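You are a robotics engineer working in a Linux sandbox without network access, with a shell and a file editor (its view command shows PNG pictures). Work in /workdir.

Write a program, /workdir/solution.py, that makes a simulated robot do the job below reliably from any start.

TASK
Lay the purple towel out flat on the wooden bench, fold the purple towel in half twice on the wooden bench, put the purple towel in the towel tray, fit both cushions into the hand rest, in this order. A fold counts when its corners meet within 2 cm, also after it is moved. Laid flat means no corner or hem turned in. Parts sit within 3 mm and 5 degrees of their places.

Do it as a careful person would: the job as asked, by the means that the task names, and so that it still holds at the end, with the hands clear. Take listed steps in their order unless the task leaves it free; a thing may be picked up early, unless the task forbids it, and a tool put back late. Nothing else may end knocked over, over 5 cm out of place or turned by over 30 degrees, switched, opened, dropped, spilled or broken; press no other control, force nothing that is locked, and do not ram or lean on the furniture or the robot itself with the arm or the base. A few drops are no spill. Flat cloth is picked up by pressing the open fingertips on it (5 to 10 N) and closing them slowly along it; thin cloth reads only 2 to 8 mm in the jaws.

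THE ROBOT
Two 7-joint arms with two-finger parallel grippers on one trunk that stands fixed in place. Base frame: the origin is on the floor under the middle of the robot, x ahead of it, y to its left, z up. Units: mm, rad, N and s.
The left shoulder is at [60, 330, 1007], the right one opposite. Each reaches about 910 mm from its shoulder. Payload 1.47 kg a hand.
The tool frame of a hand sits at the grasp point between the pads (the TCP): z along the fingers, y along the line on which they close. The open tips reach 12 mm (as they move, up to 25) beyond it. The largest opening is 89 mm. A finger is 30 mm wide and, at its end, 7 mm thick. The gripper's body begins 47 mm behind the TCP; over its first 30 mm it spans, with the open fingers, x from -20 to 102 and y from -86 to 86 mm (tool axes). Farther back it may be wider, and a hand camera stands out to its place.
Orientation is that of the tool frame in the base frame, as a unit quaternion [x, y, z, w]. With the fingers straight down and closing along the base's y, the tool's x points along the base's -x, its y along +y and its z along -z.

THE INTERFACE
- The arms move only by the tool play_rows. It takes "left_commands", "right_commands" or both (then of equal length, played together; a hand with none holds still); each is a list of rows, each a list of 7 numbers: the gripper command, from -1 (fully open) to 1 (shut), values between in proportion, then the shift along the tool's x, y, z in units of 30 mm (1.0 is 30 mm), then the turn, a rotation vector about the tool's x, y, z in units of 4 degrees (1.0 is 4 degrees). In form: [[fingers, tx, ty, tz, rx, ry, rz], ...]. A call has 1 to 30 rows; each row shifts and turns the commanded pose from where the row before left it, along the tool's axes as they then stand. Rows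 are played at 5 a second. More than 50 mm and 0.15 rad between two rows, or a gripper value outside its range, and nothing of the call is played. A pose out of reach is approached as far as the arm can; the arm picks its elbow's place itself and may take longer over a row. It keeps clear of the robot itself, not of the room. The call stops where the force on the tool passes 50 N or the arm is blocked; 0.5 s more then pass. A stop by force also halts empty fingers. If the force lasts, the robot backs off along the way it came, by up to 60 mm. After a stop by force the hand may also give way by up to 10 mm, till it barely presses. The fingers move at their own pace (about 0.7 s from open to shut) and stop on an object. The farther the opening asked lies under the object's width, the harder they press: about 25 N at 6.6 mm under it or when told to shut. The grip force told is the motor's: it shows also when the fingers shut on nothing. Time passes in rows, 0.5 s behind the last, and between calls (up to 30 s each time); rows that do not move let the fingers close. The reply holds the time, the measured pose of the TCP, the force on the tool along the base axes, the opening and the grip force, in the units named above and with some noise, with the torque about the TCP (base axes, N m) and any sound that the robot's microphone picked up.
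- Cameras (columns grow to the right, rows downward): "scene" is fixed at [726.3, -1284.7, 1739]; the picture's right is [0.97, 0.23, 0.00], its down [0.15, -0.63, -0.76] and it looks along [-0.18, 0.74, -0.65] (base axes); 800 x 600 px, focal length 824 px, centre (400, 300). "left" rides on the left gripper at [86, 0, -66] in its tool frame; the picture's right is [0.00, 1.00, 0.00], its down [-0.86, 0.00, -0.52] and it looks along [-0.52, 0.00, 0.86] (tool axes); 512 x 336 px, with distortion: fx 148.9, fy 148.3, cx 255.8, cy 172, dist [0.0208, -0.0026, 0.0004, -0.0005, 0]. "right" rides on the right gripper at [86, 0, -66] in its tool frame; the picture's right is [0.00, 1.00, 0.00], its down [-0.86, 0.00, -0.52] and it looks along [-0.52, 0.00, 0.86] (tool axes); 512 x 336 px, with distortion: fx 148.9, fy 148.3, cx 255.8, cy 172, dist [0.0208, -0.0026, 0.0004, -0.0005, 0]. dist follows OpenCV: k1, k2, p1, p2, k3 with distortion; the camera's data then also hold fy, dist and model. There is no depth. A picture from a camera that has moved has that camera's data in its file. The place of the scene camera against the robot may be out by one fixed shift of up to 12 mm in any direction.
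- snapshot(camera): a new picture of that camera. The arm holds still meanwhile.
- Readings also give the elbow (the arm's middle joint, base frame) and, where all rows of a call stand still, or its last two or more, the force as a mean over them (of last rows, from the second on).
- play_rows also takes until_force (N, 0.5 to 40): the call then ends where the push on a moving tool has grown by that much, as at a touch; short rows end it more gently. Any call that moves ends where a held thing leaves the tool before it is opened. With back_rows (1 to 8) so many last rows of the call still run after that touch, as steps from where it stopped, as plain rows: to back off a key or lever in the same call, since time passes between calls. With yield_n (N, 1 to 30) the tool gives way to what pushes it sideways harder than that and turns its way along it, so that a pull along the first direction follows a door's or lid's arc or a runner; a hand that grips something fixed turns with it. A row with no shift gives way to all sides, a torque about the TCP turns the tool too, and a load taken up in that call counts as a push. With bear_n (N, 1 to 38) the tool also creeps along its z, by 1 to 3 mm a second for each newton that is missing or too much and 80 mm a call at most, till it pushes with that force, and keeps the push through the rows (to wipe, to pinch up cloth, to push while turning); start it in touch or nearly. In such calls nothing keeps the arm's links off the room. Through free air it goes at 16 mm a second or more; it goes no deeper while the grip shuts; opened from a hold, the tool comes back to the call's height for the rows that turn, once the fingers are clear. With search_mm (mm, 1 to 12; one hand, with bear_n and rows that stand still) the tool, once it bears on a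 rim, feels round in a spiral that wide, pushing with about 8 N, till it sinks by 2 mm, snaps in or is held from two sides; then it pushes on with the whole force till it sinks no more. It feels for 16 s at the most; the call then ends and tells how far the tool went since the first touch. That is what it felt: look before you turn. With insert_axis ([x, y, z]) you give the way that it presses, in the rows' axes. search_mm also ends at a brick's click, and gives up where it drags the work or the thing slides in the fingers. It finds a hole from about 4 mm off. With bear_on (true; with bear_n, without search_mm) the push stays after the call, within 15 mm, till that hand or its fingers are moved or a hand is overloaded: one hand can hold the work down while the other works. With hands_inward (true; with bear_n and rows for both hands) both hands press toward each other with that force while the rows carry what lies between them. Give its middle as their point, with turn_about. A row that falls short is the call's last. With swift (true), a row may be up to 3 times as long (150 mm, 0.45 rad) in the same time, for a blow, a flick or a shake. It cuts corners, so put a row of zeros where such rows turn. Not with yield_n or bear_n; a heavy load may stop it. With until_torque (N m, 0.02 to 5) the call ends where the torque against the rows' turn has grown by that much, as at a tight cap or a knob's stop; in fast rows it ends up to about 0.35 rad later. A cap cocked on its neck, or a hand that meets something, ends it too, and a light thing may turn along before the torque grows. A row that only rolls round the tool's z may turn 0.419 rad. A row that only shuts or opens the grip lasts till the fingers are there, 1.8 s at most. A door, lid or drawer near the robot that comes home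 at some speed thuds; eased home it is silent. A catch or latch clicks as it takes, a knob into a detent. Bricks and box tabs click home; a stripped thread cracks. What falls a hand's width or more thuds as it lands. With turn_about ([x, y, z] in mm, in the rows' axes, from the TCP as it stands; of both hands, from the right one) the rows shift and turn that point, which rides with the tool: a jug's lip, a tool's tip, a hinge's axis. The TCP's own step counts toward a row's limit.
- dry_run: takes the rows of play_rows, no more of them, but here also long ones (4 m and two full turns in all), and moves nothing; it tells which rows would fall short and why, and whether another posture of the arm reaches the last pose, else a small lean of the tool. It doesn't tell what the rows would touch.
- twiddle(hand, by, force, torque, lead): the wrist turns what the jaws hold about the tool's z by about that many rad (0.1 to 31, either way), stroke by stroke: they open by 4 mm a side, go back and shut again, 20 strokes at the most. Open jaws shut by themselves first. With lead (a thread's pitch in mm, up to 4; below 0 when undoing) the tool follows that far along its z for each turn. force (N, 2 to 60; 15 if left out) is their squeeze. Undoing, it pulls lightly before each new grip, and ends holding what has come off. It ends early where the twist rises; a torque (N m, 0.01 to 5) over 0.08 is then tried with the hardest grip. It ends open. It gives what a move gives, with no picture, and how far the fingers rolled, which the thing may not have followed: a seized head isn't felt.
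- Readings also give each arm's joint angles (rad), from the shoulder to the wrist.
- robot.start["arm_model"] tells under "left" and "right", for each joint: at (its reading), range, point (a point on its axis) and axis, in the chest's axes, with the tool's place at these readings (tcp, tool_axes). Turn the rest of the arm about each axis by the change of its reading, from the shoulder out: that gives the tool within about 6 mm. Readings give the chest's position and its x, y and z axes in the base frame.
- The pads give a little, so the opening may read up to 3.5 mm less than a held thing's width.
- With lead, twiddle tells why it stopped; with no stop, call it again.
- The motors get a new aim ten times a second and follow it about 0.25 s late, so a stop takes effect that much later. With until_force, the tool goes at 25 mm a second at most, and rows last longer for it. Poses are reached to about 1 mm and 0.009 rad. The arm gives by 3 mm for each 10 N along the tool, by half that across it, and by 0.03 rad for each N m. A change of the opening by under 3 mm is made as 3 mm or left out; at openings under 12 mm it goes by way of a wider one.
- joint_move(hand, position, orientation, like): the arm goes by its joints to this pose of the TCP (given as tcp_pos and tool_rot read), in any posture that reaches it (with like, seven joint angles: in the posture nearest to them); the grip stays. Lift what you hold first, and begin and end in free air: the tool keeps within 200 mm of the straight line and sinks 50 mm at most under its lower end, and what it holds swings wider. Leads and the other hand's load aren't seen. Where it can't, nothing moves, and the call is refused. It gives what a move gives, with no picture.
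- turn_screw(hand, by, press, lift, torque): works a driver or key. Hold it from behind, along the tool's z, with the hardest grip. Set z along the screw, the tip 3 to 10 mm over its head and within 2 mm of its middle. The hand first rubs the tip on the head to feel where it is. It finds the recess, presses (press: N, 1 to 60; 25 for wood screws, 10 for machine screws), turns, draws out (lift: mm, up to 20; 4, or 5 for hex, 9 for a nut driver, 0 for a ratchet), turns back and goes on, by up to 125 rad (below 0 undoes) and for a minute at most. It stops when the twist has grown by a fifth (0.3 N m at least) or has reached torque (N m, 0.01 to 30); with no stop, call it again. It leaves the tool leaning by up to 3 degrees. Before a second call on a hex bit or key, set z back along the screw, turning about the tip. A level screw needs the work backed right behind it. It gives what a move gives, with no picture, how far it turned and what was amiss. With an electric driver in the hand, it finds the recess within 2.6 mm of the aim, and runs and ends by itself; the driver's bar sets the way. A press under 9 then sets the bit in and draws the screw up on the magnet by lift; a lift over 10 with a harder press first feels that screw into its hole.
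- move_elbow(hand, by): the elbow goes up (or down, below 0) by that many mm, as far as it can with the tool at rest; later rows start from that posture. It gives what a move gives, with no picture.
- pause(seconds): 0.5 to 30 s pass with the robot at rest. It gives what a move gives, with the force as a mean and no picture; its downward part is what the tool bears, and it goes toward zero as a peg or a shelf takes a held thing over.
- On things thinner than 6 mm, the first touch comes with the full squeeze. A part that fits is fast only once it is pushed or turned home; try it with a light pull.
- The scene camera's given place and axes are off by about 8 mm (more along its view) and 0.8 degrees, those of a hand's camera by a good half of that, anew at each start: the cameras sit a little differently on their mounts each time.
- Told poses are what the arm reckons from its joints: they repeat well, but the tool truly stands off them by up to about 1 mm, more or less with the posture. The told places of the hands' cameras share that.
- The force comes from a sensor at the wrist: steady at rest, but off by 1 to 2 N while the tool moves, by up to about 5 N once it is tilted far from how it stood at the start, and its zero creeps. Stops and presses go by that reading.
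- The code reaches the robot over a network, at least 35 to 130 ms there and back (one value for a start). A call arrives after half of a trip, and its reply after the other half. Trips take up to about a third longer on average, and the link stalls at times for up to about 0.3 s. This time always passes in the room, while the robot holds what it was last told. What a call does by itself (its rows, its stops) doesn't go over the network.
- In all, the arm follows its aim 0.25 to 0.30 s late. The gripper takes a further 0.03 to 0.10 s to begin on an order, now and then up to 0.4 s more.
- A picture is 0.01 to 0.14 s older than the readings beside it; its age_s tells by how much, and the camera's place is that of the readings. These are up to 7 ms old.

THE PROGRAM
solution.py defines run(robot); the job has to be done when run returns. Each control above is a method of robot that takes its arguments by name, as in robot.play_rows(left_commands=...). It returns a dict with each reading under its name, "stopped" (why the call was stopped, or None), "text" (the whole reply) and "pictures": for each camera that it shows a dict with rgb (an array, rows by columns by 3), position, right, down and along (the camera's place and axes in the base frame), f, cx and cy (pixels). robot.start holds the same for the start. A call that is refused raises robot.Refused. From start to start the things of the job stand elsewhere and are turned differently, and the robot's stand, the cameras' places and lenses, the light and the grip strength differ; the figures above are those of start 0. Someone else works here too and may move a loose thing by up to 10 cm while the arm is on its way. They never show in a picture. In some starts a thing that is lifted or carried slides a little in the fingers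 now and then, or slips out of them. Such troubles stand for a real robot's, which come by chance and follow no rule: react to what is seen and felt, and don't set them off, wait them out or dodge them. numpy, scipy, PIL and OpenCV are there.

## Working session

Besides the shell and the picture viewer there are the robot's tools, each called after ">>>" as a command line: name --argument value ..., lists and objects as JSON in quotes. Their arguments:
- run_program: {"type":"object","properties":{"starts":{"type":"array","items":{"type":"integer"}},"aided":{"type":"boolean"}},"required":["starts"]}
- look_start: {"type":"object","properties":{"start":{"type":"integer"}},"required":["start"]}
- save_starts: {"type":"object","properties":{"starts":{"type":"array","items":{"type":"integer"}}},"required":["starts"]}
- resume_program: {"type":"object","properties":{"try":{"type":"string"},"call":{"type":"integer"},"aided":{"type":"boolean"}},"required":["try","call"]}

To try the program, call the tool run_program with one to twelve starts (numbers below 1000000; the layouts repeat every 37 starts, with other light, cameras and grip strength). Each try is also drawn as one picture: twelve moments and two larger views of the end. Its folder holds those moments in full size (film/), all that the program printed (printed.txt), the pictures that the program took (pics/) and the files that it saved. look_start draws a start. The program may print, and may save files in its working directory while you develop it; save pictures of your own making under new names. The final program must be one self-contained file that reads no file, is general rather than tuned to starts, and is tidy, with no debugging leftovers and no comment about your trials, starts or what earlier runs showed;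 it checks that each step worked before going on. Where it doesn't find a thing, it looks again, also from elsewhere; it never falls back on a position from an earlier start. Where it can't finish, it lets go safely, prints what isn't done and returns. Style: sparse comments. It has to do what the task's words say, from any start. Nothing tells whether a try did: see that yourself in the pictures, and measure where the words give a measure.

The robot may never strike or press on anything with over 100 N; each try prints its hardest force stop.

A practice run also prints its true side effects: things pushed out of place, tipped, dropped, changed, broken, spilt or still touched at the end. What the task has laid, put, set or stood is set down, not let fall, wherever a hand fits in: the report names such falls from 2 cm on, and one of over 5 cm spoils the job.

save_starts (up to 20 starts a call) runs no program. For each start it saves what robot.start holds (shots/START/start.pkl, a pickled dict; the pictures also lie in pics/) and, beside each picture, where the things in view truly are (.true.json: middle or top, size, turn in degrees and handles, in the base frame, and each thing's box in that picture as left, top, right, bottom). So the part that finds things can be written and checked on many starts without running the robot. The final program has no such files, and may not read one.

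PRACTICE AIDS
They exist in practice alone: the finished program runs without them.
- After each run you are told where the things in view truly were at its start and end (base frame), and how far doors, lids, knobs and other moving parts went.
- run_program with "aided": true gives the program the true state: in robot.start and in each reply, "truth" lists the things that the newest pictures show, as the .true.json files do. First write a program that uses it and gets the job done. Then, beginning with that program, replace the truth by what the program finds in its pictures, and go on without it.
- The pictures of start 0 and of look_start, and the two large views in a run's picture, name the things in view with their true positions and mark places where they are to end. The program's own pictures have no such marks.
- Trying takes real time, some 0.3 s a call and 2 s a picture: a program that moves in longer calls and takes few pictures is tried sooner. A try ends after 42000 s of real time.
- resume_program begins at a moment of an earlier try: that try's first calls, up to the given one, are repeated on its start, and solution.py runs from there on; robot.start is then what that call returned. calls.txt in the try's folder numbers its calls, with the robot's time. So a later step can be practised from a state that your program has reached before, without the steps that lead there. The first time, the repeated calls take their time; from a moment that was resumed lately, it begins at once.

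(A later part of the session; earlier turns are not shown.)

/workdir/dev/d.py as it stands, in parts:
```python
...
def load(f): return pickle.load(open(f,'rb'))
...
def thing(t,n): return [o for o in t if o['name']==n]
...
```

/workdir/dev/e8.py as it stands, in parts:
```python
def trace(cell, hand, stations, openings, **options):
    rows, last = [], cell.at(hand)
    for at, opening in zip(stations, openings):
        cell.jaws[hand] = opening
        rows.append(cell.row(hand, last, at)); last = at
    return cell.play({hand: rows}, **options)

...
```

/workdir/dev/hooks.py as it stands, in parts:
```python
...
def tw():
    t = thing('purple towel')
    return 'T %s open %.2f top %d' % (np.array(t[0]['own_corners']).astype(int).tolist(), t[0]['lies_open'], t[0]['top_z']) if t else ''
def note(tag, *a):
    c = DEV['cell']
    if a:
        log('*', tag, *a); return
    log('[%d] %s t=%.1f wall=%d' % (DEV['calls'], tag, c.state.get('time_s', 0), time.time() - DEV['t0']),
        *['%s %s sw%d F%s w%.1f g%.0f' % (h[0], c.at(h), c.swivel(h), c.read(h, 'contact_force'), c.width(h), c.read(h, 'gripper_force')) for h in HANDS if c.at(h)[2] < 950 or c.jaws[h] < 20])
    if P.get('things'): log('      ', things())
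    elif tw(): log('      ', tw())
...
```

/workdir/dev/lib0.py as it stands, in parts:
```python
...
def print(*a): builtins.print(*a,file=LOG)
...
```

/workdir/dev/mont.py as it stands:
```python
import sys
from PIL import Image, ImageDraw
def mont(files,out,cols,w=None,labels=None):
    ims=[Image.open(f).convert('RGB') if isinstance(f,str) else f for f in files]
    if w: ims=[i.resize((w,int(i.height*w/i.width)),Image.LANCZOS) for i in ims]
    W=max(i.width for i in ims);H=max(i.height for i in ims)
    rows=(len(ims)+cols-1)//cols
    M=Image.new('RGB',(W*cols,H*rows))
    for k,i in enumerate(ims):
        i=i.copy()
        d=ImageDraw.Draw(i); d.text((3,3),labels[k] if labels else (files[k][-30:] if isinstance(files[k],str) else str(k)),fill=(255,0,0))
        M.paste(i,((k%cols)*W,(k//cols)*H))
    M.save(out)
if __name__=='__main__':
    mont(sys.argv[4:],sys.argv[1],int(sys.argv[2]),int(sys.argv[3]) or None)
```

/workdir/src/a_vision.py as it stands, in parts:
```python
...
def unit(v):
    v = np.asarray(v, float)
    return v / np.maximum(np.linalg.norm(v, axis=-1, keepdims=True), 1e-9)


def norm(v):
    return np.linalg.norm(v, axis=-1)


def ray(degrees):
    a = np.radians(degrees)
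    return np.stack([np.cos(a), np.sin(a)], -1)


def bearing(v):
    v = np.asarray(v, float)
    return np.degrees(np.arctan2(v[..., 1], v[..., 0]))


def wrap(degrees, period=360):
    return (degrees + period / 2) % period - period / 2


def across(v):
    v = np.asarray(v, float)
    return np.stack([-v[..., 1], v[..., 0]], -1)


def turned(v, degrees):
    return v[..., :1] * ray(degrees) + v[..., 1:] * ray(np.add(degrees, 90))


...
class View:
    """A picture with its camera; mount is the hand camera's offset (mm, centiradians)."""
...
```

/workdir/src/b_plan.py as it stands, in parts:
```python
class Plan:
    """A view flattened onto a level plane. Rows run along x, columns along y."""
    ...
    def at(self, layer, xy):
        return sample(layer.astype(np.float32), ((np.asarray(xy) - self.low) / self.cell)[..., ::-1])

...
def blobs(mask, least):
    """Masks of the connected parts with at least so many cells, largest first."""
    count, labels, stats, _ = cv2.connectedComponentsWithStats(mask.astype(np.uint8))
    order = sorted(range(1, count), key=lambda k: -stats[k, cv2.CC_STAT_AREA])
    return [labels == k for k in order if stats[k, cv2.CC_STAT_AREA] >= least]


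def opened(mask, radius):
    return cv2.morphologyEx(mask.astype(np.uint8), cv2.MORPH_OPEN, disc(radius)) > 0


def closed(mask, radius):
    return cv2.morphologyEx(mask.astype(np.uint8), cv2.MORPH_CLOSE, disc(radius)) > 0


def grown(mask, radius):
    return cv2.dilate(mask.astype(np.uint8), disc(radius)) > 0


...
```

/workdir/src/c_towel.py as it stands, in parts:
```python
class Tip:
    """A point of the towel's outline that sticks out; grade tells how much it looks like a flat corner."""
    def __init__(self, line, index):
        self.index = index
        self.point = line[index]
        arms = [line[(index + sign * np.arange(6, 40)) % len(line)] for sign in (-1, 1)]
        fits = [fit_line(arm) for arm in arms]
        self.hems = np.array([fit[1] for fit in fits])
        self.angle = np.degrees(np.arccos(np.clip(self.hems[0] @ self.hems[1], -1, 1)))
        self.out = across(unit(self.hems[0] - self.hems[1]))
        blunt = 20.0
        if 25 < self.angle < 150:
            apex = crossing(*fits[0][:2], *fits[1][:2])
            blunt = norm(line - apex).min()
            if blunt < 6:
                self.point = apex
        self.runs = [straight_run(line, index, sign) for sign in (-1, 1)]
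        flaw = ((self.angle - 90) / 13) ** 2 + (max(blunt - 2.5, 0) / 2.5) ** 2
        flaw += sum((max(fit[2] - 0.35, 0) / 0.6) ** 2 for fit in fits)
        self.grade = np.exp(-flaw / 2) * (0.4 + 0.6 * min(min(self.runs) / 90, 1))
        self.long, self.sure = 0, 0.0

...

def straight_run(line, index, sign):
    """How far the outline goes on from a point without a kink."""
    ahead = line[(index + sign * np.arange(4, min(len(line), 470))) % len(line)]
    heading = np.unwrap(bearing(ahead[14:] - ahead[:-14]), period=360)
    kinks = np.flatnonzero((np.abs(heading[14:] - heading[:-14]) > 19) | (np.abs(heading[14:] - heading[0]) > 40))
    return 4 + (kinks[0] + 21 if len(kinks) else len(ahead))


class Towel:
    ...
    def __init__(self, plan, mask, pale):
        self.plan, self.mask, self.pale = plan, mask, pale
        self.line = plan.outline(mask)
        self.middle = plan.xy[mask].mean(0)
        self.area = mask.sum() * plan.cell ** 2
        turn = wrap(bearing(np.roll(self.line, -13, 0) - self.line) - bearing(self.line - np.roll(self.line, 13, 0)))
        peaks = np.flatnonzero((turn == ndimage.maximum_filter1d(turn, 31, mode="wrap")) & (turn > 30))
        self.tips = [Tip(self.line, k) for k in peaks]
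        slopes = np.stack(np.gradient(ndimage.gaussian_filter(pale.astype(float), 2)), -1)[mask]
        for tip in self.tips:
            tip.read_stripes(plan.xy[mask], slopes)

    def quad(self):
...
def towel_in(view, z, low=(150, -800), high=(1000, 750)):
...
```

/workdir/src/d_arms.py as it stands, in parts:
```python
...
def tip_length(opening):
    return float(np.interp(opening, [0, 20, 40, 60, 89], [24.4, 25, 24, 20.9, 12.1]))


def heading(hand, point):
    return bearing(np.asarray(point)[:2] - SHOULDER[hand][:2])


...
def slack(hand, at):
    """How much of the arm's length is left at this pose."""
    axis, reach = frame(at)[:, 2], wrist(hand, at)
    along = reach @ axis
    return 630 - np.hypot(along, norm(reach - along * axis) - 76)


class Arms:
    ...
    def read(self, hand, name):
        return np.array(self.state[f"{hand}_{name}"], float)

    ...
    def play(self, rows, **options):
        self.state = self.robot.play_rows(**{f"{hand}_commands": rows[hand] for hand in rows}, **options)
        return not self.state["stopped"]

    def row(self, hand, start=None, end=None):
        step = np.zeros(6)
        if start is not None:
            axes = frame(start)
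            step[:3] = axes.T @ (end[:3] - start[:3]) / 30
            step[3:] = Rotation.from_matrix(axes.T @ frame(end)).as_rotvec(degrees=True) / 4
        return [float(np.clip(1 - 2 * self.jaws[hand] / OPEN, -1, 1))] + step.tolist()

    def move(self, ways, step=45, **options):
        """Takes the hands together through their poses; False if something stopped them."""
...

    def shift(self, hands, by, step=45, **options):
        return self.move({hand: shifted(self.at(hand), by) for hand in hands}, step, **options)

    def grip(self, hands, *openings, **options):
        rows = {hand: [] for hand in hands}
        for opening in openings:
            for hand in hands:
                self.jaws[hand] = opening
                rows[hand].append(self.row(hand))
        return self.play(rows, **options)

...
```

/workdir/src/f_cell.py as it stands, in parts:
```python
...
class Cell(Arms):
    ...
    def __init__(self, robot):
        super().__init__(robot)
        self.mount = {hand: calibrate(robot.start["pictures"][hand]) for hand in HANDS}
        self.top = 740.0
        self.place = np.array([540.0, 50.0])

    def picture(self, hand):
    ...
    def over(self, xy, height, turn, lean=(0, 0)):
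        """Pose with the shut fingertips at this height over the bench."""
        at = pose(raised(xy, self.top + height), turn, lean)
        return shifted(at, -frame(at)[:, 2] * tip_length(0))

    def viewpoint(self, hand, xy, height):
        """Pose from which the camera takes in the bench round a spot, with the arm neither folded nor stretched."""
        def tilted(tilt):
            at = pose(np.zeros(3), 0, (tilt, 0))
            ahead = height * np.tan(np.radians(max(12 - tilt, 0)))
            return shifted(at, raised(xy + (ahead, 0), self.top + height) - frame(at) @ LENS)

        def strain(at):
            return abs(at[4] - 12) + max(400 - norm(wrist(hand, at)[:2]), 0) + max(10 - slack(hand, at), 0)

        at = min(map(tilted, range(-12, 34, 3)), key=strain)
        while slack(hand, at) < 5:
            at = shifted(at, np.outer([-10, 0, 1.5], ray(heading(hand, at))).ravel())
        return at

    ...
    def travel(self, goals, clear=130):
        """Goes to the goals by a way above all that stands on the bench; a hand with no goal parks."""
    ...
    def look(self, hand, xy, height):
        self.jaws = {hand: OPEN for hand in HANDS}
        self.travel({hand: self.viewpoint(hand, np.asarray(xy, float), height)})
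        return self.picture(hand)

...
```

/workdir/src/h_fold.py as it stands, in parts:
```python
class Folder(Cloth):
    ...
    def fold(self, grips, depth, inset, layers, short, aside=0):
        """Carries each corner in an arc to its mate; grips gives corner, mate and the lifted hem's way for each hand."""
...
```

View /workdir/view/a.png

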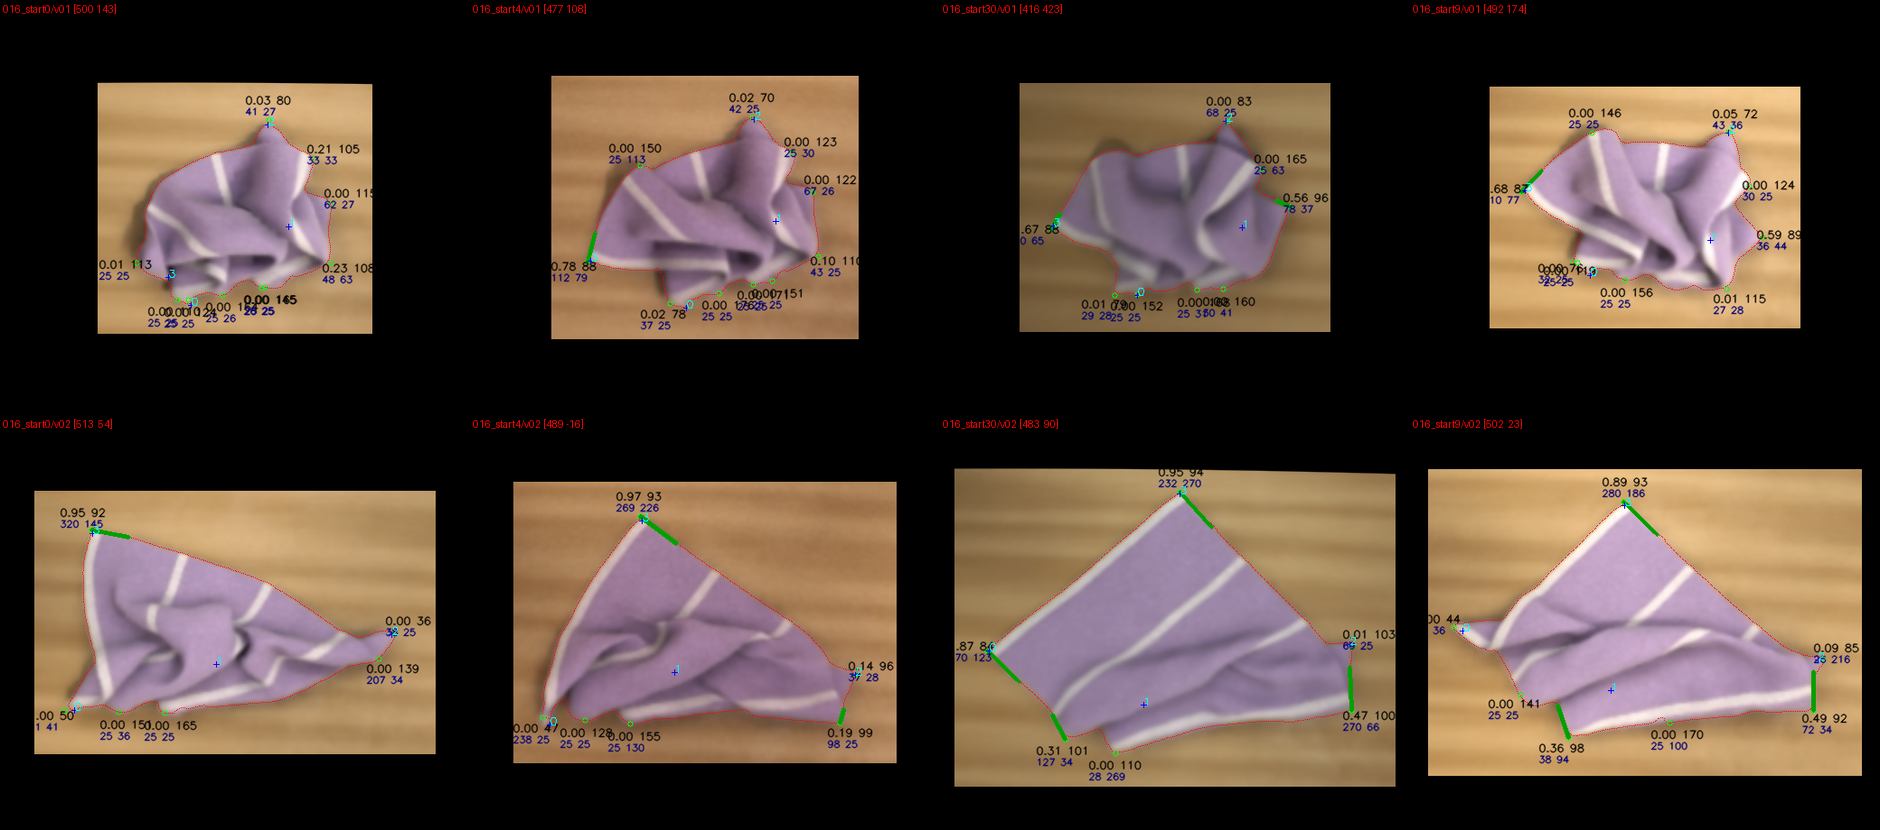

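```bash
cd /workdir && cat > /tmp/f1.py <<'E'
exec(open('/workdir/dev/d.py').read())
rows=[]
for f in sorted(glob.glob('/workdir/runs/*/v[0-9][0-9].pkl')):
    try: p,t,m=load(f)
    except Exception as e: continue
    if not t or not thing(t,'purple towel'): continue
    if isinstance(m,tuple): m=m[0]
    try: tw=towel_in(View(p,m),745)
    except Exception as e: print(f,e); continue
    if tw is None: continue
    C=np.array(thing(t,'purple towel')[0]['own_corners'])
    D=norm(C[:,None,:2]-C[:,:2])
    if np.sort(D.ravel())[7]<40: continue
    L=tw.line; inw=across(unit(np.roll(L,-5,0)-np.roll(L,5,0)))
    for tp in tw.tips:
        if tp.grade<0.15: continue
        d=norm(C[:,:2]-tp.point); prof=[]
        for k,sign in enumerate((-1,1)):
            idx=(tp.index+sign*np.arange(0,140))%len(L)
            a=tw.plan.at(tw.pale,L[idx]+inw[idx]*14)>0.5
            on=np.flatnonzero(a[20:]); e=tw.plan.at(tw.pale,L[idx]+inw[idx]*6)>0.5
            prof.append((on[0]+20 if len(on) else -1, e[10:70].mean()))
        rows.append((f[14:-4],d.min()<12,int(d.argmin()),tp.grade,tp.sure,prof[tp.long],prof[1-tp.long],tp.runs[tp.long],tp.runs[1-tp.long]))
print(len(rows))
for true in (True,False):
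    for white in ((0,3),(1,2)) if true else ((0,1,2,3),):
        print('---',true,white)
        R=[r for r in rows if r[1]==true and r[2] in white]
        if true:
            on=np.array([r[5][0] for r in R]); e=np.array([r[6][1] for r in R]); print(len(R),'onset',np.percentile(on,[2,5,10,25,50,75,90,98]),'edge white',np.percentile(e,[2,5,10,25,50,75,90,98]))
            R=[r for r in R if not(85<=r[5][0]<=104) or (r[6][1]<0.5)==(r[2] in (0,3))]
        for r in R: print(r[0],r[2],'g%.2f s%.2f long %d %.1f short %d %.1f runs %d %d'%(r[3],r[4],*r[5],*r[6],r[7],r[8]))
E
python3 /tmp/f1.py
```

```text
250
--- True (0, 3)
102 onset [ -1.     2.25  73.    95.25  98.    99.75 101.   102.98] edge white [1. 1. 1. 1. 1. 1. 1. 1.]
008_start30/v01 3 g0.72 s0.40 long 76 0.0 short 81 1.0 runs 96 79
008_start30/v03 3 g0.72 s0.23 long 73 0.1 short 108 0.9 runs 56 56
008_start30/v04 3 g0.72 s0.26 long 74 0.1 short 107 1.0 runs 56 57
008_start30/v05 3 g0.60 s0.29 long 73 0.0 short -1 1.0 runs 57 55
011_start0/v02 0 g0.78 s0.77 long -1 0.0 short -1 1.0 runs 83 74
011_start30/v01 3 g0.63 s0.36 long 70 0.0 short 81 1.0 runs 93 76
011_start30/v02 0 g0.78 s0.82 long -1 0.0 short -1 1.0 runs 84 272
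013_start0/v02 0 g0.87 s0.74 long -1 0.0 short -1 1.0 runs 82 96
013_start30/v01 3 g0.69 s0.35 long 72 0.0 short 80 1.0 runs 96 77
013_start30/v02 3 g0.73 s0.39 long 74 0.0 short 80 1.0 runs 96 77
014_start0/v06 3 g0.38 s0.11 long -1 0.0 short -1 0.5 runs 53 43
014_start30/v01 3 g0.70 s0.35 long 72 0.0 short 80 1.0 runs 96 76
014_start30/v02 0 g0.86 s0.80 long -1 0.0 short -1 1.0 runs 122 271
016_start30/v01 3 g0.67 s0.32 long 64 0.0 short 82 1.0 runs 90 65
016_start30/v02 0 g0.87 s0.81 long -1 0.0 short -1 1.0 runs 123 270
--- True (1, 2)
55 onset [-1.   -1.   -1.   80.5  88.   90.   92.   94.84] edge white [0.   0.   0.   0.   0.   0.   0.06 0.4 ]
008_start0/v02 2 g0.57 s0.65 long 56 0.3 short 73 0.0 runs 54 49
008_start0/v03 2 g0.64 s0.66 long -1 0.0 short 89 0.0 runs 43 92
011_start3/v03 2 g0.45 s0.00 long -1 0.0 short -1 0.0 runs 35 63
011_start3/v05 1 g0.46 s0.35 long -1 0.0 short 69 0.0 runs 241 33
011_start30/v03 2 g0.70 s0.31 long -1 0.0 short -1 0.0 runs 51 270
011_start4/v02 2 g0.49 s0.49 long 73 0.0 short 39 0.2 runs 272 35
013_start4/v01 2 g0.22 s0.06 long 76 0.0 short 50 0.4 runs 33 37
013_start4/v05 2 g0.20 s0.13 long 80 0.0 short 39 0.1 runs 30 59
014_start0/v05 1 g0.62 s0.34 long -1 0.0 short -1 0.0 runs 141 44
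014_start0/v05 2 g0.52 s0.38 long -1 0.0 short 29 0.6 runs 62 35
014_start0/v06 2 g1.00 s0.52 long -1 0.0 short 45 0.4 runs 154 102
014_start30/v04 1 g0.26 s0.11 long -1 0.0 short 45 0.1 runs 31 37
016_start0/v03 2 g0.53 s0.79 long 81 0.0 short -1 0.0 runs 374 141
016_start30/v04 2 g0.66 s0.41 long -1 0.0 short 91 0.0 runs 48 196
016_start30/v05 1 g0.19 s0.30 long 74 0.0 short -1 0.0 runs 376 271
--- False (0, 1, 2, 3)
008_start0/v01 2 g0.38 s0.12 long 129 0.1 short -1 0.4 runs 58 33
008_start0/v03 1 g0.97 s0.87 long 114 0.2 short 20 0.0 runs 91 161
008_start0/v03 2 g0.38 s0.03 long -1 0.0 short -1 0.0 runs 150 94
008_start0/v04 0 g0.76 s0.38 long 108 0.0 short -1 0.6 runs 116 111
008_start0/v04 2 g0.16 s0.24 long -1 0.0 short 20 0.0 runs 96 25
008_start0/v05 1 g0.24 s0.14 long 65 0.1 short -1 0.0 runs 146 103
008_start0/v05 0 g0.37 s0.58 long 105 0.0 short -1 1.0 runs 135 82
008_start3/v01 3 g0.32 s0.28 long 63 0.1 short 56 0.2 runs 41 35
008_start3/v03 3 g0.39 s0.28 long 76 0.0 short 54 0.2 runs 67 165
008_start3/v04 3 g0.38 s0.26 long 75 0.0 short 55 0.2 runs 66 162
008_start3/v05 3 g0.40 s0.26 long 76 0.0 short 54 0.2 runs 67 163
008_start30/v01 1 g0.58 s0.17 long 49 0.0 short 87 0.0 runs 37 67
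008_start30/v02 1 g0.16 s0.08 long 63 0.0 short 131 0.0 runs 25 40
011_start0/v01 3 g0.19 s0.17 long 65 0.1 short 45 0.4 runs 25 37
011_start0/v03 2 g0.19 s0.11 long 137 0.0 short 87 0.0 runs 29 59
011_start3/v01 1 g0.36 s0.13 long 43 0.0 short 80 0.0 runs 33 60
011_start3/v01 3 g0.30 s0.27 long 60 0.1 short 61 0.1 runs 39 41
011_start3/v02 2 g0.45 s0.07 long 134 0.1 short 20 0.0 runs 36 47
011_start3/v03 2 g0.48 s0.41 long -1 0.0 short 129 0.0 runs 64 42
011_start3/v05 3 g0.43 s0.29 long 95 0.0 short 63 0.9 runs 64 38
011_start3/v05 0 g0.19 s0.12 long 76 0.0 short -1 0.3 runs 81 58
011_start30/v01 1 g0.57 s0.17 long 54 0.0 short 96 0.0 runs 35 76
011_start30/v02 2 g0.37 s0.54 long 85 0.0 short 137 0.0 runs 84 271
011_start30/v06 3 g0.72 s0.78 long -1 0.0 short 20 1.0 runs 53 148
011_start30/v06 2 g0.54 s0.66 long -1 0.0 short 136 1.0 runs 179 129
011_start4/v02 2 g0.15 s0.04 long 20 0.0 short 20 0.2 runs 38 28
011_start4/v03 3 g0.74 s0.60 long 104 0.0 short 25 1.0 runs 252 65
011_start4/v03 0 g0.55 s0.75 long 101 0.0 short 47 0.8 runs 133 44
011_start4/v04 3 g0.27 s0.37 long 110 0.1 short 21 1.0 runs 111 25
011_start4/v04 0 g0.68 s0.71 long 101 0.0 short 48 0.8 runs 131 44
011_start4/v05 2 g0.30 s0.03 long 72 0.0 short -1 0.0 runs 61 226
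011_start4/v05 3 g0.76 s0.29 long -1 0.0 short 20 1.0 runs 84 64
011_start4/v05 0 g0.73 s0.63 long 102 0.0 short 52 0.8 runs 127 50
013_start0/v01 2 g0.25 s0.10 long 134 0.1 short 106 0.4 runs 63 32
013_start0/v04 2 g0.40 s0.83 long 26 0.1 short -1 0.0 runs 84 71
013_start0/v05 2 g0.40 s0.84 long 26 0.1 short -1 0.0 runs 84 71
013_start0/v06 2 g0.78 s0.72 long 27 0.1 short -1 0.0 runs 134 76
013_start0/v06 2 g0.16 s0.21 long 105 0.1 short -1 0.0 runs 135 143
013_start3/v01 1 g0.37 s0.14 long 43 0.0 short 79 0.0 runs 32 60
013_start3/v01 3 g0.22 s0.21 long 57 0.1 short 62 0.1 runs 37 42
013_start3/v02 1 g0.48 s0.15 long 43 0.0 short 84 0.0 runs 37 61
013_start3/v02 3 g0.30 s0.21 long 59 0.1 short 59 0.2 runs 55 37
013_start3/v03 2 g0.26 s0.33 long 131 0.1 short 20 0.0 runs 56 149
013_start3/v04 2 g0.84 s0.79 long 104 0.1 short 20 0.0 runs 305 224
013_start3/v05 2 g0.15 s0.20 long -1 0.0 short -1 0.1 runs 41 39
013_start3/v06 2 g0.15 s0.20 long -1 0.0 short -1 0.1 runs 39 41
013_start30/v01 1 g0.59 s0.18 long 50 0.0 short 95 0.0 runs 37 73
013_start30/v02 1 g0.61 s0.16 long 48 0.0 short 88 0.0 runs 39 76
013_start30/v03 2 g0.79 s0.76 long 122 0.1 short 20 0.4 runs 76 276
013_start30/v04 1 g0.35 s0.55 long 46 0.2 short -1 0.0 runs 352 46
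013_start30/v04 2 g0.82 s0.84 long 107 0.1 short 20 0.0 runs 308 218
013_start4/v02 1 g0.41 s0.16 long 44 0.0 short 90 0.0 runs 36 70
013_start4/v03 1 g0.25 s0.10 long 74 0.0 short 91 0.0 runs 34 83
013_start4/v04 1 g0.20 s0.07 long 77 0.0 short 86 0.0 runs 35 67
013_start4/v05 1 g0.16 s0.05 long 76 0.0 short 88 0.0 runs 37 76
013_start4/v06 2 g0.50 s0.70 long 20 0.2 short 32 0.0 runs 58 89
014_start0/v01 2 g0.28 s0.11 long 134 0.1 short 106 0.4 runs 62 32
014_start0/v02 2 g0.68 s0.61 long 25 0.0 short 63 0.0 runs 59 164
014_start0/v04 1 g0.25 s0.27 long 54 0.2 short 34 0.3 runs 151 125
014_start3/v01 1 g0.34 s0.13 long 42 0.0 short 80 0.0 runs 32 59
014_start3/v01 3 g0.29 s0.27 long 61 0.1 short 59 0.2 runs 58 38
014_start3/v02 0 g0.60 s0.41 long 30 0.3 short 28 0.6 runs 51 42
014_start3/v02 0 g0.32 s0.18 long 87 0.0 short 60 1.0 runs 36 269
014_start30/v01 1 g0.59 s0.17 long 53 0.0 short 95 0.0 runs 38 72
014_start30/v02 2 g0.37 s0.71 long 136 0.1 short 20 0.6 runs 25 267
014_start30/v02 1 g0.26 s0.42 long 122 0.1 short 58 0.2 runs 125 37
014_start30/v03 1 g0.35 s0.19 long 43 0.1 short -1 0.0 runs 67 66
016_start0/v01 1 g0.23 s0.00 long 115 0.0 short 20 0.1 runs 63 48
016_start0/v01 2 g0.21 s0.10 long 133 0.1 short -1 0.4 runs 33 33
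016_start0/v06 2 g0.85 s0.78 long 94 0.0 short -1 0.0 runs 399 257
016_start30/v01 1 g0.56 s0.27 long 46 0.0 short 109 0.0 runs 37 78
016_start30/v02 2 g0.47 s0.79 long 131 0.1 short 20 0.5 runs 66 270
016_start30/v02 1 g0.31 s0.52 long 121 0.1 short 101 0.1 runs 127 34
016_start30/v03 1 g0.53 s0.79 long 92 0.0 short 67 1.0 runs 300 179
016_start30/v04 1 g0.96 s0.51 long 73 0.0 short 100 0.0 runs 144 194
016_start30/v07 1 g0.23 s0.01 long 85 0.1 short 58 0.0 runs 62 101
016_start30/v08 1 g0.45 s0.22 long 37 0.0 short 90 0.0 runs 68 45
016_start30/v08 2 g0.56 s0.38 long 92 0.0 short 115 0.0 runs 72 37
016_start30/v08 0 g0.22 s0.06 long 76 0.0 short -1 0.0 runs 25 61
016_start30/v08 3 g0.16 s0.04 long 139 0.2 short 81 0.1 runs 61 42
016_start30/v08 3 g0.17 s0.12 long -1 0.2 short -1 0.7 runs 26 42
016_start30/v09 0 g0.21 s0.00 long -1 0.4 short -1 0.0 runs 42 68
016_start4/v02 2 g0.19 s0.26 long 23 0.0 short 57 0.0 runs 25 98
016_start4/v04 2 g0.32 s0.23 long 135 0.0 short -1 0.0 runs 53 281
016_start4/v04 1 g0.82 s0.75 long 105 0.0 short -1 0.0 runs 313 281
016_start4/v05 2 g0.43 s0.25 long 133 0.0 short -1 0.0 runs 53 274
016_start4/v05 1 g0.40 s0.76 long 101 0.0 short -1 0.0 runs 305 25
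016_start4/v06 2 g0.54 s0.29 long 135 0.0 short -1 0.0 runs 53 277
016_start4/v06 1 g0.82 s0.71 long 101 0.0 short -1 0.0 runs 308 277
016_start9/v01 1 g0.59 s0.09 long 61 0.4 short 91 0.0 runs 44 36
016_start9/v02 2 g0.49 s0.73 long 20 0.2 short 20 0.0 runs 34 72
016_start9/v02 1 g0.36 s0.63 long 109 0.0 short 90 1.0 runs 38 94
016_start9/v03 1 g0.22 s0.41 long 100 0.0 short -1 0.0 runs 54 235
```

```bash
cd /workdir && cat > /tmp/f2.py <<'E'
exec(open('/workdir/dev/d.py').read())
np.set_printoptions(precision=0)
def poly(o):
    c=np.array(o['centre'][:2]); s=np.array(o['size'][:2])/2
    g=np.array([[a,b] for a in np.linspace(-1,1,11) for b in np.linspace(-1,1,11)])
    return c+turned(g*s,o['yaw'])
for s in range(37):
    t=json.load(open(glob.glob('/workdir/shots/%d/pics/*scene*.true.json'%s)[0]))['things']
    B=thing(t,'wooden bench')[0]; T=thing(t,'towel tray')[0]; R=thing(t,'hand rest')[0]; Cs=thing(t,'cushion'); W=thing(t,'purple towel')[0]
    pt,pr=poly(T),poly(R); pc=np.vstack([poly(c) for c in Cs])
    allp=np.vstack([pt,pr,pc]); near=allp[allp[:,0]<790]
    print(s,'edge %d wall %d'%(B['top'][0]-400,B['top'][1]+675),'tray',T['centre'][:2],'yaw %d'%wrap(T['yaw']+90,180),'maxy tray %d cush %d rest %d near %d'%(pt[:,1].max(),pc[:,1].max(),pr[:,1].max(),near[:,1].max()),'gap rest %d cush %d'%(norm(pt[:,None]-pr).min(),norm(pt[:,None]-pc).min()),'heap',W['centre'][:2])
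E
python3 /tmp/f2.py
```

```text
0 edge 330 wall 530 tray [500.0, -501.0] yaw -4 maxy tray -381 cush -386 rest -300 near -316 gap rest 156 cush 27 heap [491.0, 141.0]
1 edge 280 wall 580 tray [450.0, -440.0] yaw 0 maxy tray -330 cush -368 rest -314 near -314 gap rest 106 cush 18 heap [413.0, 267.0]Traceback (most recent call last):
  File "/tmp/f2.py", line 9, in <module>
    B=thing(t,'wooden bench')[0]; T=thing(t,'towel tray')[0]; R=thing(t,'hand rest')[0]; Cs=thing(t,'cushion'); W=thing(t,'purple towel')[0]
                                    ~~~~~~~~~~~~~~~~~~~~~^^^
IndexError: list index out of range
```

```bash
cd /workdir && sed -i "s|    t=json.load.*|    t=sum([json.load(open(f))['things'] for f in glob.glob('/workdir/shots/%d/pics/*.true.json'%s)],[])\n    if not all(thing(t,n) for n in ('towel tray','hand rest','cushion','purple towel')): print(s,'missing'); continue|" /tmp/f2.py && python3 /tmp/f2.py
```

```text
0 edge 330 wall 530 tray [500.0, -501.0] yaw -4 maxy tray -381 cush -386 rest -300 near -316 gap rest 156 cush 27 heap [491.0, 141.0]
1 edge 280 wall 580 tray [450.0, -440.0] yaw 0 maxy tray -330 cush -368 rest -314 near -314 gap rest 106 cush 18 heap [413.0, 267.0]
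2 missing
3 edge 230 wall 630 tray [404.0, -390.0] yaw -3 maxy tray -273 cush -271 rest -276 near -271 gap rest 111 cush 22 heap [473.0, 315.0]
4 edge 280 wall 480 tray [464.0, -558.0] yaw 0 maxy tray -448 cush -439 rest -371 near -371 gap rest 91 cush 17 heap [471.0, 96.0]
5 edge 230 wall 580 tray [399.0, -451.0] yaw -3 maxy tray -334 cush -374 rest -418 near -334 gap rest 136 cush 25 heap [466.0, 211.0]
6 edge 330 wall 580 tray [504.0, -473.0] yaw -2 maxy tray -358 cush -323 rest -317 near -323 gap rest 105 cush 21 heap [505.0, 283.0]
7 edge 280 wall 630 tray [450.0, -390.0] yaw 0 maxy tray -280 cush -295 rest -365 near -280 gap rest 157 cush 30 heap [423.0, 315.0]
8 edge 280 wall 580 tray [450.0, -440.0] yaw 0 maxy tray -330 cush -334 rest -386 near -330 gap rest 126 cush 20 heap [506.0, 202.0]
9 edge 330 wall 530 tray [487.0, -515.0] yaw -3 maxy tray -398 cush -426 rest -378 near -383 gap rest 112 cush 31 heap [481.0, 165.0]
10 edge 280 wall 530 tray [466.0, -504.0] yaw 0 maxy tray -394 cush -398 rest -430 near -394 gap rest 98 cush 24 heap [433.0, 198.0]
11 edge 230 wall 530 tray [403.0, -486.0] yaw -3 maxy tray -369 cush -368 rest -348 near -348 gap rest 112 cush 18 heap [439.0, 193.0]
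12 edge 230 wall 630 tray [398.0, -410.0] yaw -6 maxy tray -286 cush -289 rest -234 near -234 gap rest 99 cush 24 heap [409.0, 280.0]
13 edge 280 wall 580 tray [438.0, -467.0] yaw -3 maxy tray -350 cush -319 rest -362 near -319 gap rest 115 cush 27 heap [446.0, 253.0]
14 edge 230 wall 630 tray [405.0, -377.0] yaw 5 maxy tray -255 cush -248 rest -263 near -248 gap rest 118 cush 26 heap [378.0, 256.0]
15 edge 230 wall 530 tray [387.0, -527.0] yaw -1 maxy tray -414 cush -381 rest -296 near -296 gap rest 147 cush 28 heap [414.0, 284.0]
16 edge 230 wall 480 tray [402.0, -545.0] yaw 4 maxy tray -425 cush -438 rest -540 near -425 gap rest 138 cush 34 heap [400.0, 134.0]
17 edge 230 wall 530 tray [407.0, -512.0] yaw -5 maxy tray -390 cush -389 rest -351 near -351 gap rest 97 cush 17 heap [458.0, 207.0]
18 missing
19 edge 280 wall 680 tray [444.0, -371.0] yaw 0 maxy tray -261 cush -255 rest -173 near -178 gap rest 156 cush 60 heap [443.0, 365.0]
20 edge 280 wall 480 tray [449.0, -532.0] yaw -4 maxy tray -412 cush -421 rest -470 near -412 gap rest 118 cush 20 heap [448.0, 138.0]
21 edge 230 wall 580 tray [399.0, -468.0] yaw 9 maxy tray -338 cush -296 rest -425 near -296 gap rest 102 cush 23 heap [428.0, 245.0]
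22 missing
23 edge 230 wall 580 tray [398.0, -441.0] yaw -4 maxy tray -321 cush -303 rest -423 near -303 gap rest 149 cush 23 heap [426.0, 240.0]
24 edge 280 wall 580 tray [455.0, -467.0] yaw -3 maxy tray -350 cush -331 rest -355 near -331 gap rest 129 cush 19 heap [452.0, 279.0]
25 edge 280 wall 580 tray [459.0, -466.0] yaw -1 maxy tray -353 cush -329 rest -280 near -280 gap rest 117 cush 19 heap [521.0, 302.0]
26 edge 280 wall 530 tray [452.0, -517.0] yaw -1 maxy tray -404 cush -339 rest -350 near -339 gap rest 133 cush 28 heap [491.0, 193.0]
27 edge 230 wall 530 tray [410.0, -501.0] yaw 0 maxy tray -391 cush -375 rest -334 near -334 gap rest 111 cush 23 heap [401.0, 227.0]
28 edge 230 wall 530 tray [378.0, -513.0] yaw -3 maxy tray -396 cush -383 rest -298 near -298 gap rest 159 cush 47 heap [476.0, 199.0]
29 edge 280 wall 480 tray [451.0, -532.0] yaw 5 maxy tray -410 cush -395 rest -410 near -395 gap rest 110 cush 21 heap [388.0, 162.0]
30 edge 230 wall 680 tray [398.0, -371.0] yaw -3 maxy tray -254 cush -200 rest -189 near -189 gap rest 110 cush 22 heap [411.0, 406.0]
31 edge 230 wall 530 tray [390.0, -513.0] yaw -10 maxy tray -381 cush -336 rest -298 near -298 gap rest 143 cush 44 heap [431.0, 245.0]
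32 edge 230 wall 530 tray [400.0, -490.0] yaw 0 maxy tray -380 cush -334 rest -465 near -334 gap rest 101 cush 24 heap [445.0, 223.0]
33 edge 330 wall 680 tray [506.0, -354.0] yaw -2 maxy tray -239 cush -229 rest -274 near -229 gap rest 134 cush 46 heap [500.0, 375.0]
34 edge 330 wall 680 tray [485.0, -363.0] yaw 3 maxy tray -246 cush -203 rest -146 near -203 gap rest 125 cush 28 heap [449.0, 349.0]
35 edge 230 wall 580 tray [400.0, -450.0] yaw 2 maxy tray -335 cush -320 rest -430 near -320 gap rest 100 cush 23 heap [380.0, 243.0]
36 edge 230 wall 580 tray [378.0, -459.0] yaw 3 maxy tray -342 cush -292 rest -262 near -262 gap rest 192 cush 53 heap [432.0, 226.0]
```

```bash
cd /workdir && cp -r src /tmp/src_018 && python3 - <<'E'
s=open('src/c_towel.py').read()
a=s.index("        self.long, self.sure = 0, 0.0"); b=s.index("def straight_run")
s=s[:a]+'''        self.long, self.sure, self.slant = 0, 0.0, 45

    def read_stripes(self, spots, slopes, rim, band):
        """The long hem crosses the stripes, and how far off the first one lies tells a corner from the end of a fold."""
        near = slopes[norm(spots - self.point) < 135]
        votes = ((near @ self.hems.T) ** 2).sum(0)
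        self.long = int(votes.argmax())
        self.sure = abs(votes[0] - votes[1]) / (votes.sum() + 4) * min(self.grade / 0.4, 1)
        sign = 2 * self.long - 1
        along, short = ((self.index + way * np.arange(140)) % len(rim) for way in (sign, -sign))
        first = 20 + np.argmax(np.r_[band[along[20:]], True])
        if rim[short[10:70]].mean() > 0.85:
            self.grade *= max(np.exp(-((first - 99) / 11) ** 2), 0.6 if first > 60 else 0.2)
        elif band[short[20:min(self.runs[1 - self.long], 100)]].any():
            self.grade *= 0.15
        else:
            self.grade *= max(np.exp(-((first - 90) / 8) ** 2), 0.45 if self.runs[self.long] < min(first, 95) else 0.15)

    def points_at(self, other, within):
        off = wrap(bearing(other.point - self.point) - bearing(self.hems[self.long]))
        return np.exp(-(off / within) ** 2)

    def hem_end(self, line):
        """The farthest place at which the long hem lies single."""
        sign, run = 2 * self.long - 1, self.runs[self.long]
        kink = Tip(line, (self.index + sign * run) % len(line))
        bend = 180 - kink.angle if kink.hems.sum(0) @ kink.out < 0 else 0
        clear = run - 35 if bend < 50 else max(run - 35 - 45 / np.tan(np.radians(max(180 - 2 * bend, 5))), 2 * run - 425)
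        end = Tip(line, (self.index + sign * int(clear)) % len(line))
        end.out, end.slant, end.grade = unit(end.out + 0.3 * self.hems[self.long]), 17, 0.4
        return end


'''+s[b:]
s=s.replace('''        for tip in self.tips:
            tip.read_stripes(plan.xy[mask], slopes)
''','''        inward = across(unit(np.roll(self.line, -5, 0) - np.roll(self.line, 5, 0)))
        rim, band = (plan.at(pale, self.line + depth * inward) > 0.5 for depth in (6, 14))
        for tip in self.tips:
            tip.read_stripes(plan.xy[mask], slopes, rim, band)
''')
open('src/c_towel.py','w').write(s)

s=open('src/d_arms.py').read()
s=s.replace('''    def shift(self, hands''','''    def trace(self, hand, stations, openings):
        """One row for each pose, with its own opening."""
        rows = []
        for start, end, self.jaws[hand] in zip([self.at(hand), *stations], stations, openings):
            rows.append(self.row(hand, start, end))
        return self.play({hand: rows})

    def shift(self, hands''')
open('src/d_arms.py','w').write(s)

s=open('src/f_cell.py').read()
s=s.replace('''        self.top = 740.0
        self.place = np.array([540.0, 50.0])
''','''        self.top = 750.0
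        self.place = np.array([565.0, 50.0])
''')
s=s.replace('''    def viewpoint(self''','''    def stretched(self, hand, xy, height, turn):
        """Like over, but leaning away from the shoulder as far as it takes to get there."""
        poses = [self.over(xy, height, turn, ray(heading(hand, xy)) * lean) for lean in range(0, 50, 4)]
        return next((at for at in poses if slack(hand, at) > 12), poses[-1])

    def viewpoint(self''')
s+='''
    def survey(self):
        """Feels the bench's height at a bare spot, and chooses the place for the towel clear of the other things."""
        view = self.look("right", (560, -200), 370)
        plan = Plan(view, (330, -600), (800, 300), self.top + 15, 3.0)
        room = ndimage.distance_transform_edt(np.pad(closed(plan.wood, 2), 1))[1:-1, 1:-1] * plan.cell
        merit = 5 * np.minimum(room, 80) - norm(plan.xy - (510, -130))
        spot = plan.xy[np.unravel_index(merit.argmax(), merit.shape)]
        self.jaws["right"] = 0
        self.travel({"right": self.over(spot, 70, 0)})
        self.move({"right": self.over(spot, -110, 0)}, 5, until_force=4)
        self.shift(["right"], [0, 0, 8], 4)
        self.grip(["right"], 0, 0)
        idle = self.read("right", "contact_force")[2]
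        self.grip(["right"], *[0] * 10, bear_n=6)
        pressed = self.read("right", "contact_force")[2] - idle
        self.top = self.at("right")[2] - tip_length(0) + 0.3 * pressed
        note("survey", spot, round(self.top, 2), pressed, idle)  # dev
        note("touch")  # dev
        things = opened(plan.grey | plan.pink | plan.gold, 2) & ~grown(opened(plan.purple, 1), 10) & (plan.xy[..., 1] < 0)
        edge = max([plan.xy[blob][:, 1].max() for blob in blobs(things, 100)], default=-200)
        self.place[1] = np.clip(edge + 270, 0, 110)
        note("place", self.place, edge)  # dev
'''
open('src/f_cell.py','w').write(s)
E
grep -n -i "touch\|top" runs/007_start0/printed.txt runs/007_start0/log.txt runs/006_start3/*.txt 2>/dev/null | head -20; grep -h " press t=" runs/016_*/log.txt | head -8 | cut -c1-200;  grep -h " shut t=" runs/016_*/log.txt | head -8 | cut -c1-200
```

```text
runs/006_start3/printed.txt:2:   towel  [[389, 372, 743], [473, 262, 743], [588, 283, 743], [430, 395, 749]] 0.25 top 807.0 {}
runs/006_start3/printed.txt:3:   towel  [[389, 372, 743], [473, 262, 743], [588, 283, 743], [430, 395, 749]] 0.25 top 807.0 {}
runs/006_start3/printed.txt:6:   towel  [[389, 372, 743], [473, 262, 743], [590, 282, 751], [430, 395, 750]] 0.24 top 808.0 {}
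runs/006_start3/printed.txt:8:   towel  [[410, 165, 759], [475, 73, 743], [547, -151, 752], [663, 182, 743]] 0.47 top 779.0 {}
runs/006_start3/printed.txt:9:   towel  [[412, 167, 761], [475, 73, 743], [535, -159, 753], [668, 165, 743]] 0.47 top 780.0 {}
runs/006_start3/printed.txt:11:   towel  [[412, 167, 760], [475, 73, 743], [530, -159, 745], [668, 165, 743]] 0.47 top 782.0 {}
runs/006_start3/printed.txt:12:   towel  [[412, 167, 760], [475, 73, 743], [530, -159, 745], [668, 165, 743]] 0.47 top 782.0 {}
runs/006_start3/printed.txt:15:   towel  [[427, 176, 775], [478, 65, 743], [529, -147, 755], [674, 165, 742]] 0.47 top 781.0 {}
runs/006_start3/printed.txt:17:   towel  [[337, 210, 846], [412, -166, 814], [416, -119, 1082], [427, 112, 1058]] 0.22 top 1083.0 {}
runs/006_start3/printed.txt:19:   towel  [[388, 218, 847], [405, -161, 818], [416, -119, 1086], [428, 110, 1062]] 0.18 top 1086.0 {}
runs/006_start3/printed.txt:21:   towel  [[387, 218, 845], [420, -162, 817], [417, -124, 1087], [427, 115, 1062]] 0.18 top 1087.0 {}
runs/006_start3/printed.txt:23:   towel  [[385, 221, 844], [423, -161, 816], [417, -130, 1086], [428, 121, 1063]] 0.18 top 1087.0 {}
runs/006_start3/printed.txt:25:   towel  [[383, 221, 842], [418, -162, 815], [416, -134, 1086], [427, 126, 1062]] 0.18 top 1086.0 {}
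runs/006_start3/printed.txt:27:   towel  [[383, 220, 840], [416, -165, 816], [416, -139, 1087], [428, 130, 1062]] 0.18 top 1087.0 {}
runs/006_start3/printed.txt:29:   towel  [[377, 222, 840], [417, -164, 814], [417, -144, 1086], [427, 136, 1063]] 0.18 top 1087.0 {}
runs/006_start3/printed.txt:31:   towel  [[378, 222, 838], [415, -165, 814], [416, -150, 1086], [428, 140, 1062]] 0.18 top 1086.0 {}
runs/006_start3/printed.txt:33:   towel  [[375, 222, 837], [418, -166, 815], [416, -155, 1087], [427, 146, 1062]] 0.17 top 1087.0 {}
runs/006_start3/printed.txt:35:   towel  [[374, 223, 836], [417, -166, 814], [417, -159, 1086], [427, 151, 1062]] 0.16 top 1086.0 {}
runs/006_start3/printed.txt:37:   towel  [[435, 214, 743], [448, -181, 751], [687, -155, 759], [695, 148, 743]] 0.87 top 773.0 {}
runs/006_start3/printed.txt:38:   towel  [[433, 214, 743], [449, -182, 751], [688, -140, 761], [703, 173, 743]] 0.88 top 772.0 {}
[6] press t=12.2 wall=62 l [597.3 106.7 763.    2.3   0.3  -0.1] sw5 F[-1.5 -0.1  3.9] w49.1 g1
[18] press t=41.5 wall=258 l [617.2 167.2 765.9 -57.9   0.3  -0. ] sw10 F[-1.7  0.4  6.6] w49.6 g2 r [ 505.7 -148.5  763.2  -57.1    0.    -0. ] sw0 F[-0.8 -0.3  3. ] w48.8 g0
[31] press t=74.3 wall=501 l [ 415.1  235.1  765.7 -140.7    0.6    0.1] sw0 F[-0.7 -1.3  5.2] w49.6 g0 r [407.3 -50.4 765.8 113.6   0.4   0.3] sw2 F[-0.3 -0.6  4.6] w49.1 g1
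[43] press t=105.2 wall=786 l [ 423.2  156.   765.1 -133.3    0.3   -0.2] sw1 F[-0.1 -0.6  4.7] w49.6 g0 r [ 426.2 -211.9  765.9  135.3    0.3    0.5] sw2 F[-1.1  0.4  5.1] w49.1 g0
[57] press t=139.6 wall=1023 l [ 397.1  212.1  765.5 -137.9    0.3   -0.4] sw0 F[-0.8 -1.   5.2] w49.1 g1 r [ 403.7 -165.5  765.6  140.7    0.1    0.1] sw0 F[-0.8  0.9  5.8] w49.6 g1
[69] press t=170.1 wall=1282 l [671.1 213.9 765.9 -41.8  -0.2  -0.2] sw1 F[-1.8  1.1  6.2] w49.6 g2 r [ 667.  -163.3  765.9   47.6    0.1    0.4] sw0 F[-1.8 -0.6  6.8] w49.1 g1
[81] press t=198.3 wall=1520 l [664.5 207.3 766.4  89.4   0.3  -0. ] sw6 F[-1.5  0.6  6.5] w47.9 g2 r [ 666.8 -154.5  766.8  -90.4    0.     0. ] sw1 F[-1.5 -0.6  5.7] w47.9 g1
[97] press t=223.1 wall=1697 l [535.3 223.6 762.9  51.3  -0.    0.1] sw6 F[-1.9  0.2  4.7] w48.8 g0 r [ 525.5 -167.   769.2   45.9   -0.5    0.2] sw5 F[-1.7 -1.3  6.3] w49.1 g1
[7] shut t=19.2 wall=140 l [598.  106.9 764.9   2.4   0.3   0. ] sw5 F[0.5 0.8 6.7] w6.8 g5
[19] shut t=47.9 wall=324 l [600.7 155.2 767.9 -57.6   0.7   0.3] sw9 F[1.7 1.1 7.3] w5.3 g6 r [ 506.2 -148.3  765.1  -57.1    0.    -0. ] sw0 F[-1.2 -0.5  6.1] w4.1 g25
[32] shut t=80.7 wall=606 l [ 430.2  218.5  768.  -140.6    0.5    0. ] sw0 F[-0.1  1.   7.3] w4.1 g6 r [427.9 -41.2 768.  113.7   0.5   0.2] sw3 F[-0.6  0.1  6.7] w5.6 g18
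[44] shut t=111.6 wall=873 l [ 439.7  141.2  767.7 -133.3    0.4    0.2] sw1 F[-0.2  0.3  6.7] w4.4 g25 r [ 442.9 -196.4  768.4  135.2    0.4    0.2] sw2 F[-1.6 -0.8  7.3] w4.1 g6
[58] shut t=146.0 wall=1098 l [ 412.4  195.9  767.8 -137.7    0.4   -0.1] sw0 F[-0.1  1.3  7.1] w4.1 g9 r [ 417.8 -149.1  768.3  140.4   -0.     0.3] sw0 F[-0.6 -1.5  6.6] w4.4 g7
[70] shut t=176.5 wall=1373 l [657.1 197.1 768.  -41.9   0.3  -0.2] sw0 F[-0.1  0.1  6.5] w3.6 g8 r [ 651.8 -147.9  767.9   47.6    0.2    0.3] sw0 F[ 0.  -0.4  7.2] w4.4 g25
[82] shut t=200.9 wall=1551 l [645.2 206.8 767.8  89.4   0.6  -0.4] sw6 F[1.2 0.1 6.9] w4.8 g25 r [ 646.6 -153.6  768.5  -90.5    0.2    0.4] sw1 F[-1.   0.2  7.4] w4.4 g25
[98] shut t=229.5 wall=1785 l [535.4 224.1 764.8  51.4   0.    0. ] sw5 F[-2.4  0.5  7.6] w4.8 g25 r [ 510.5 -150.4  771.1   46.1    0.1    0.4] sw5 F[-0.7 -1.3  7.5] w5.3 g5
```

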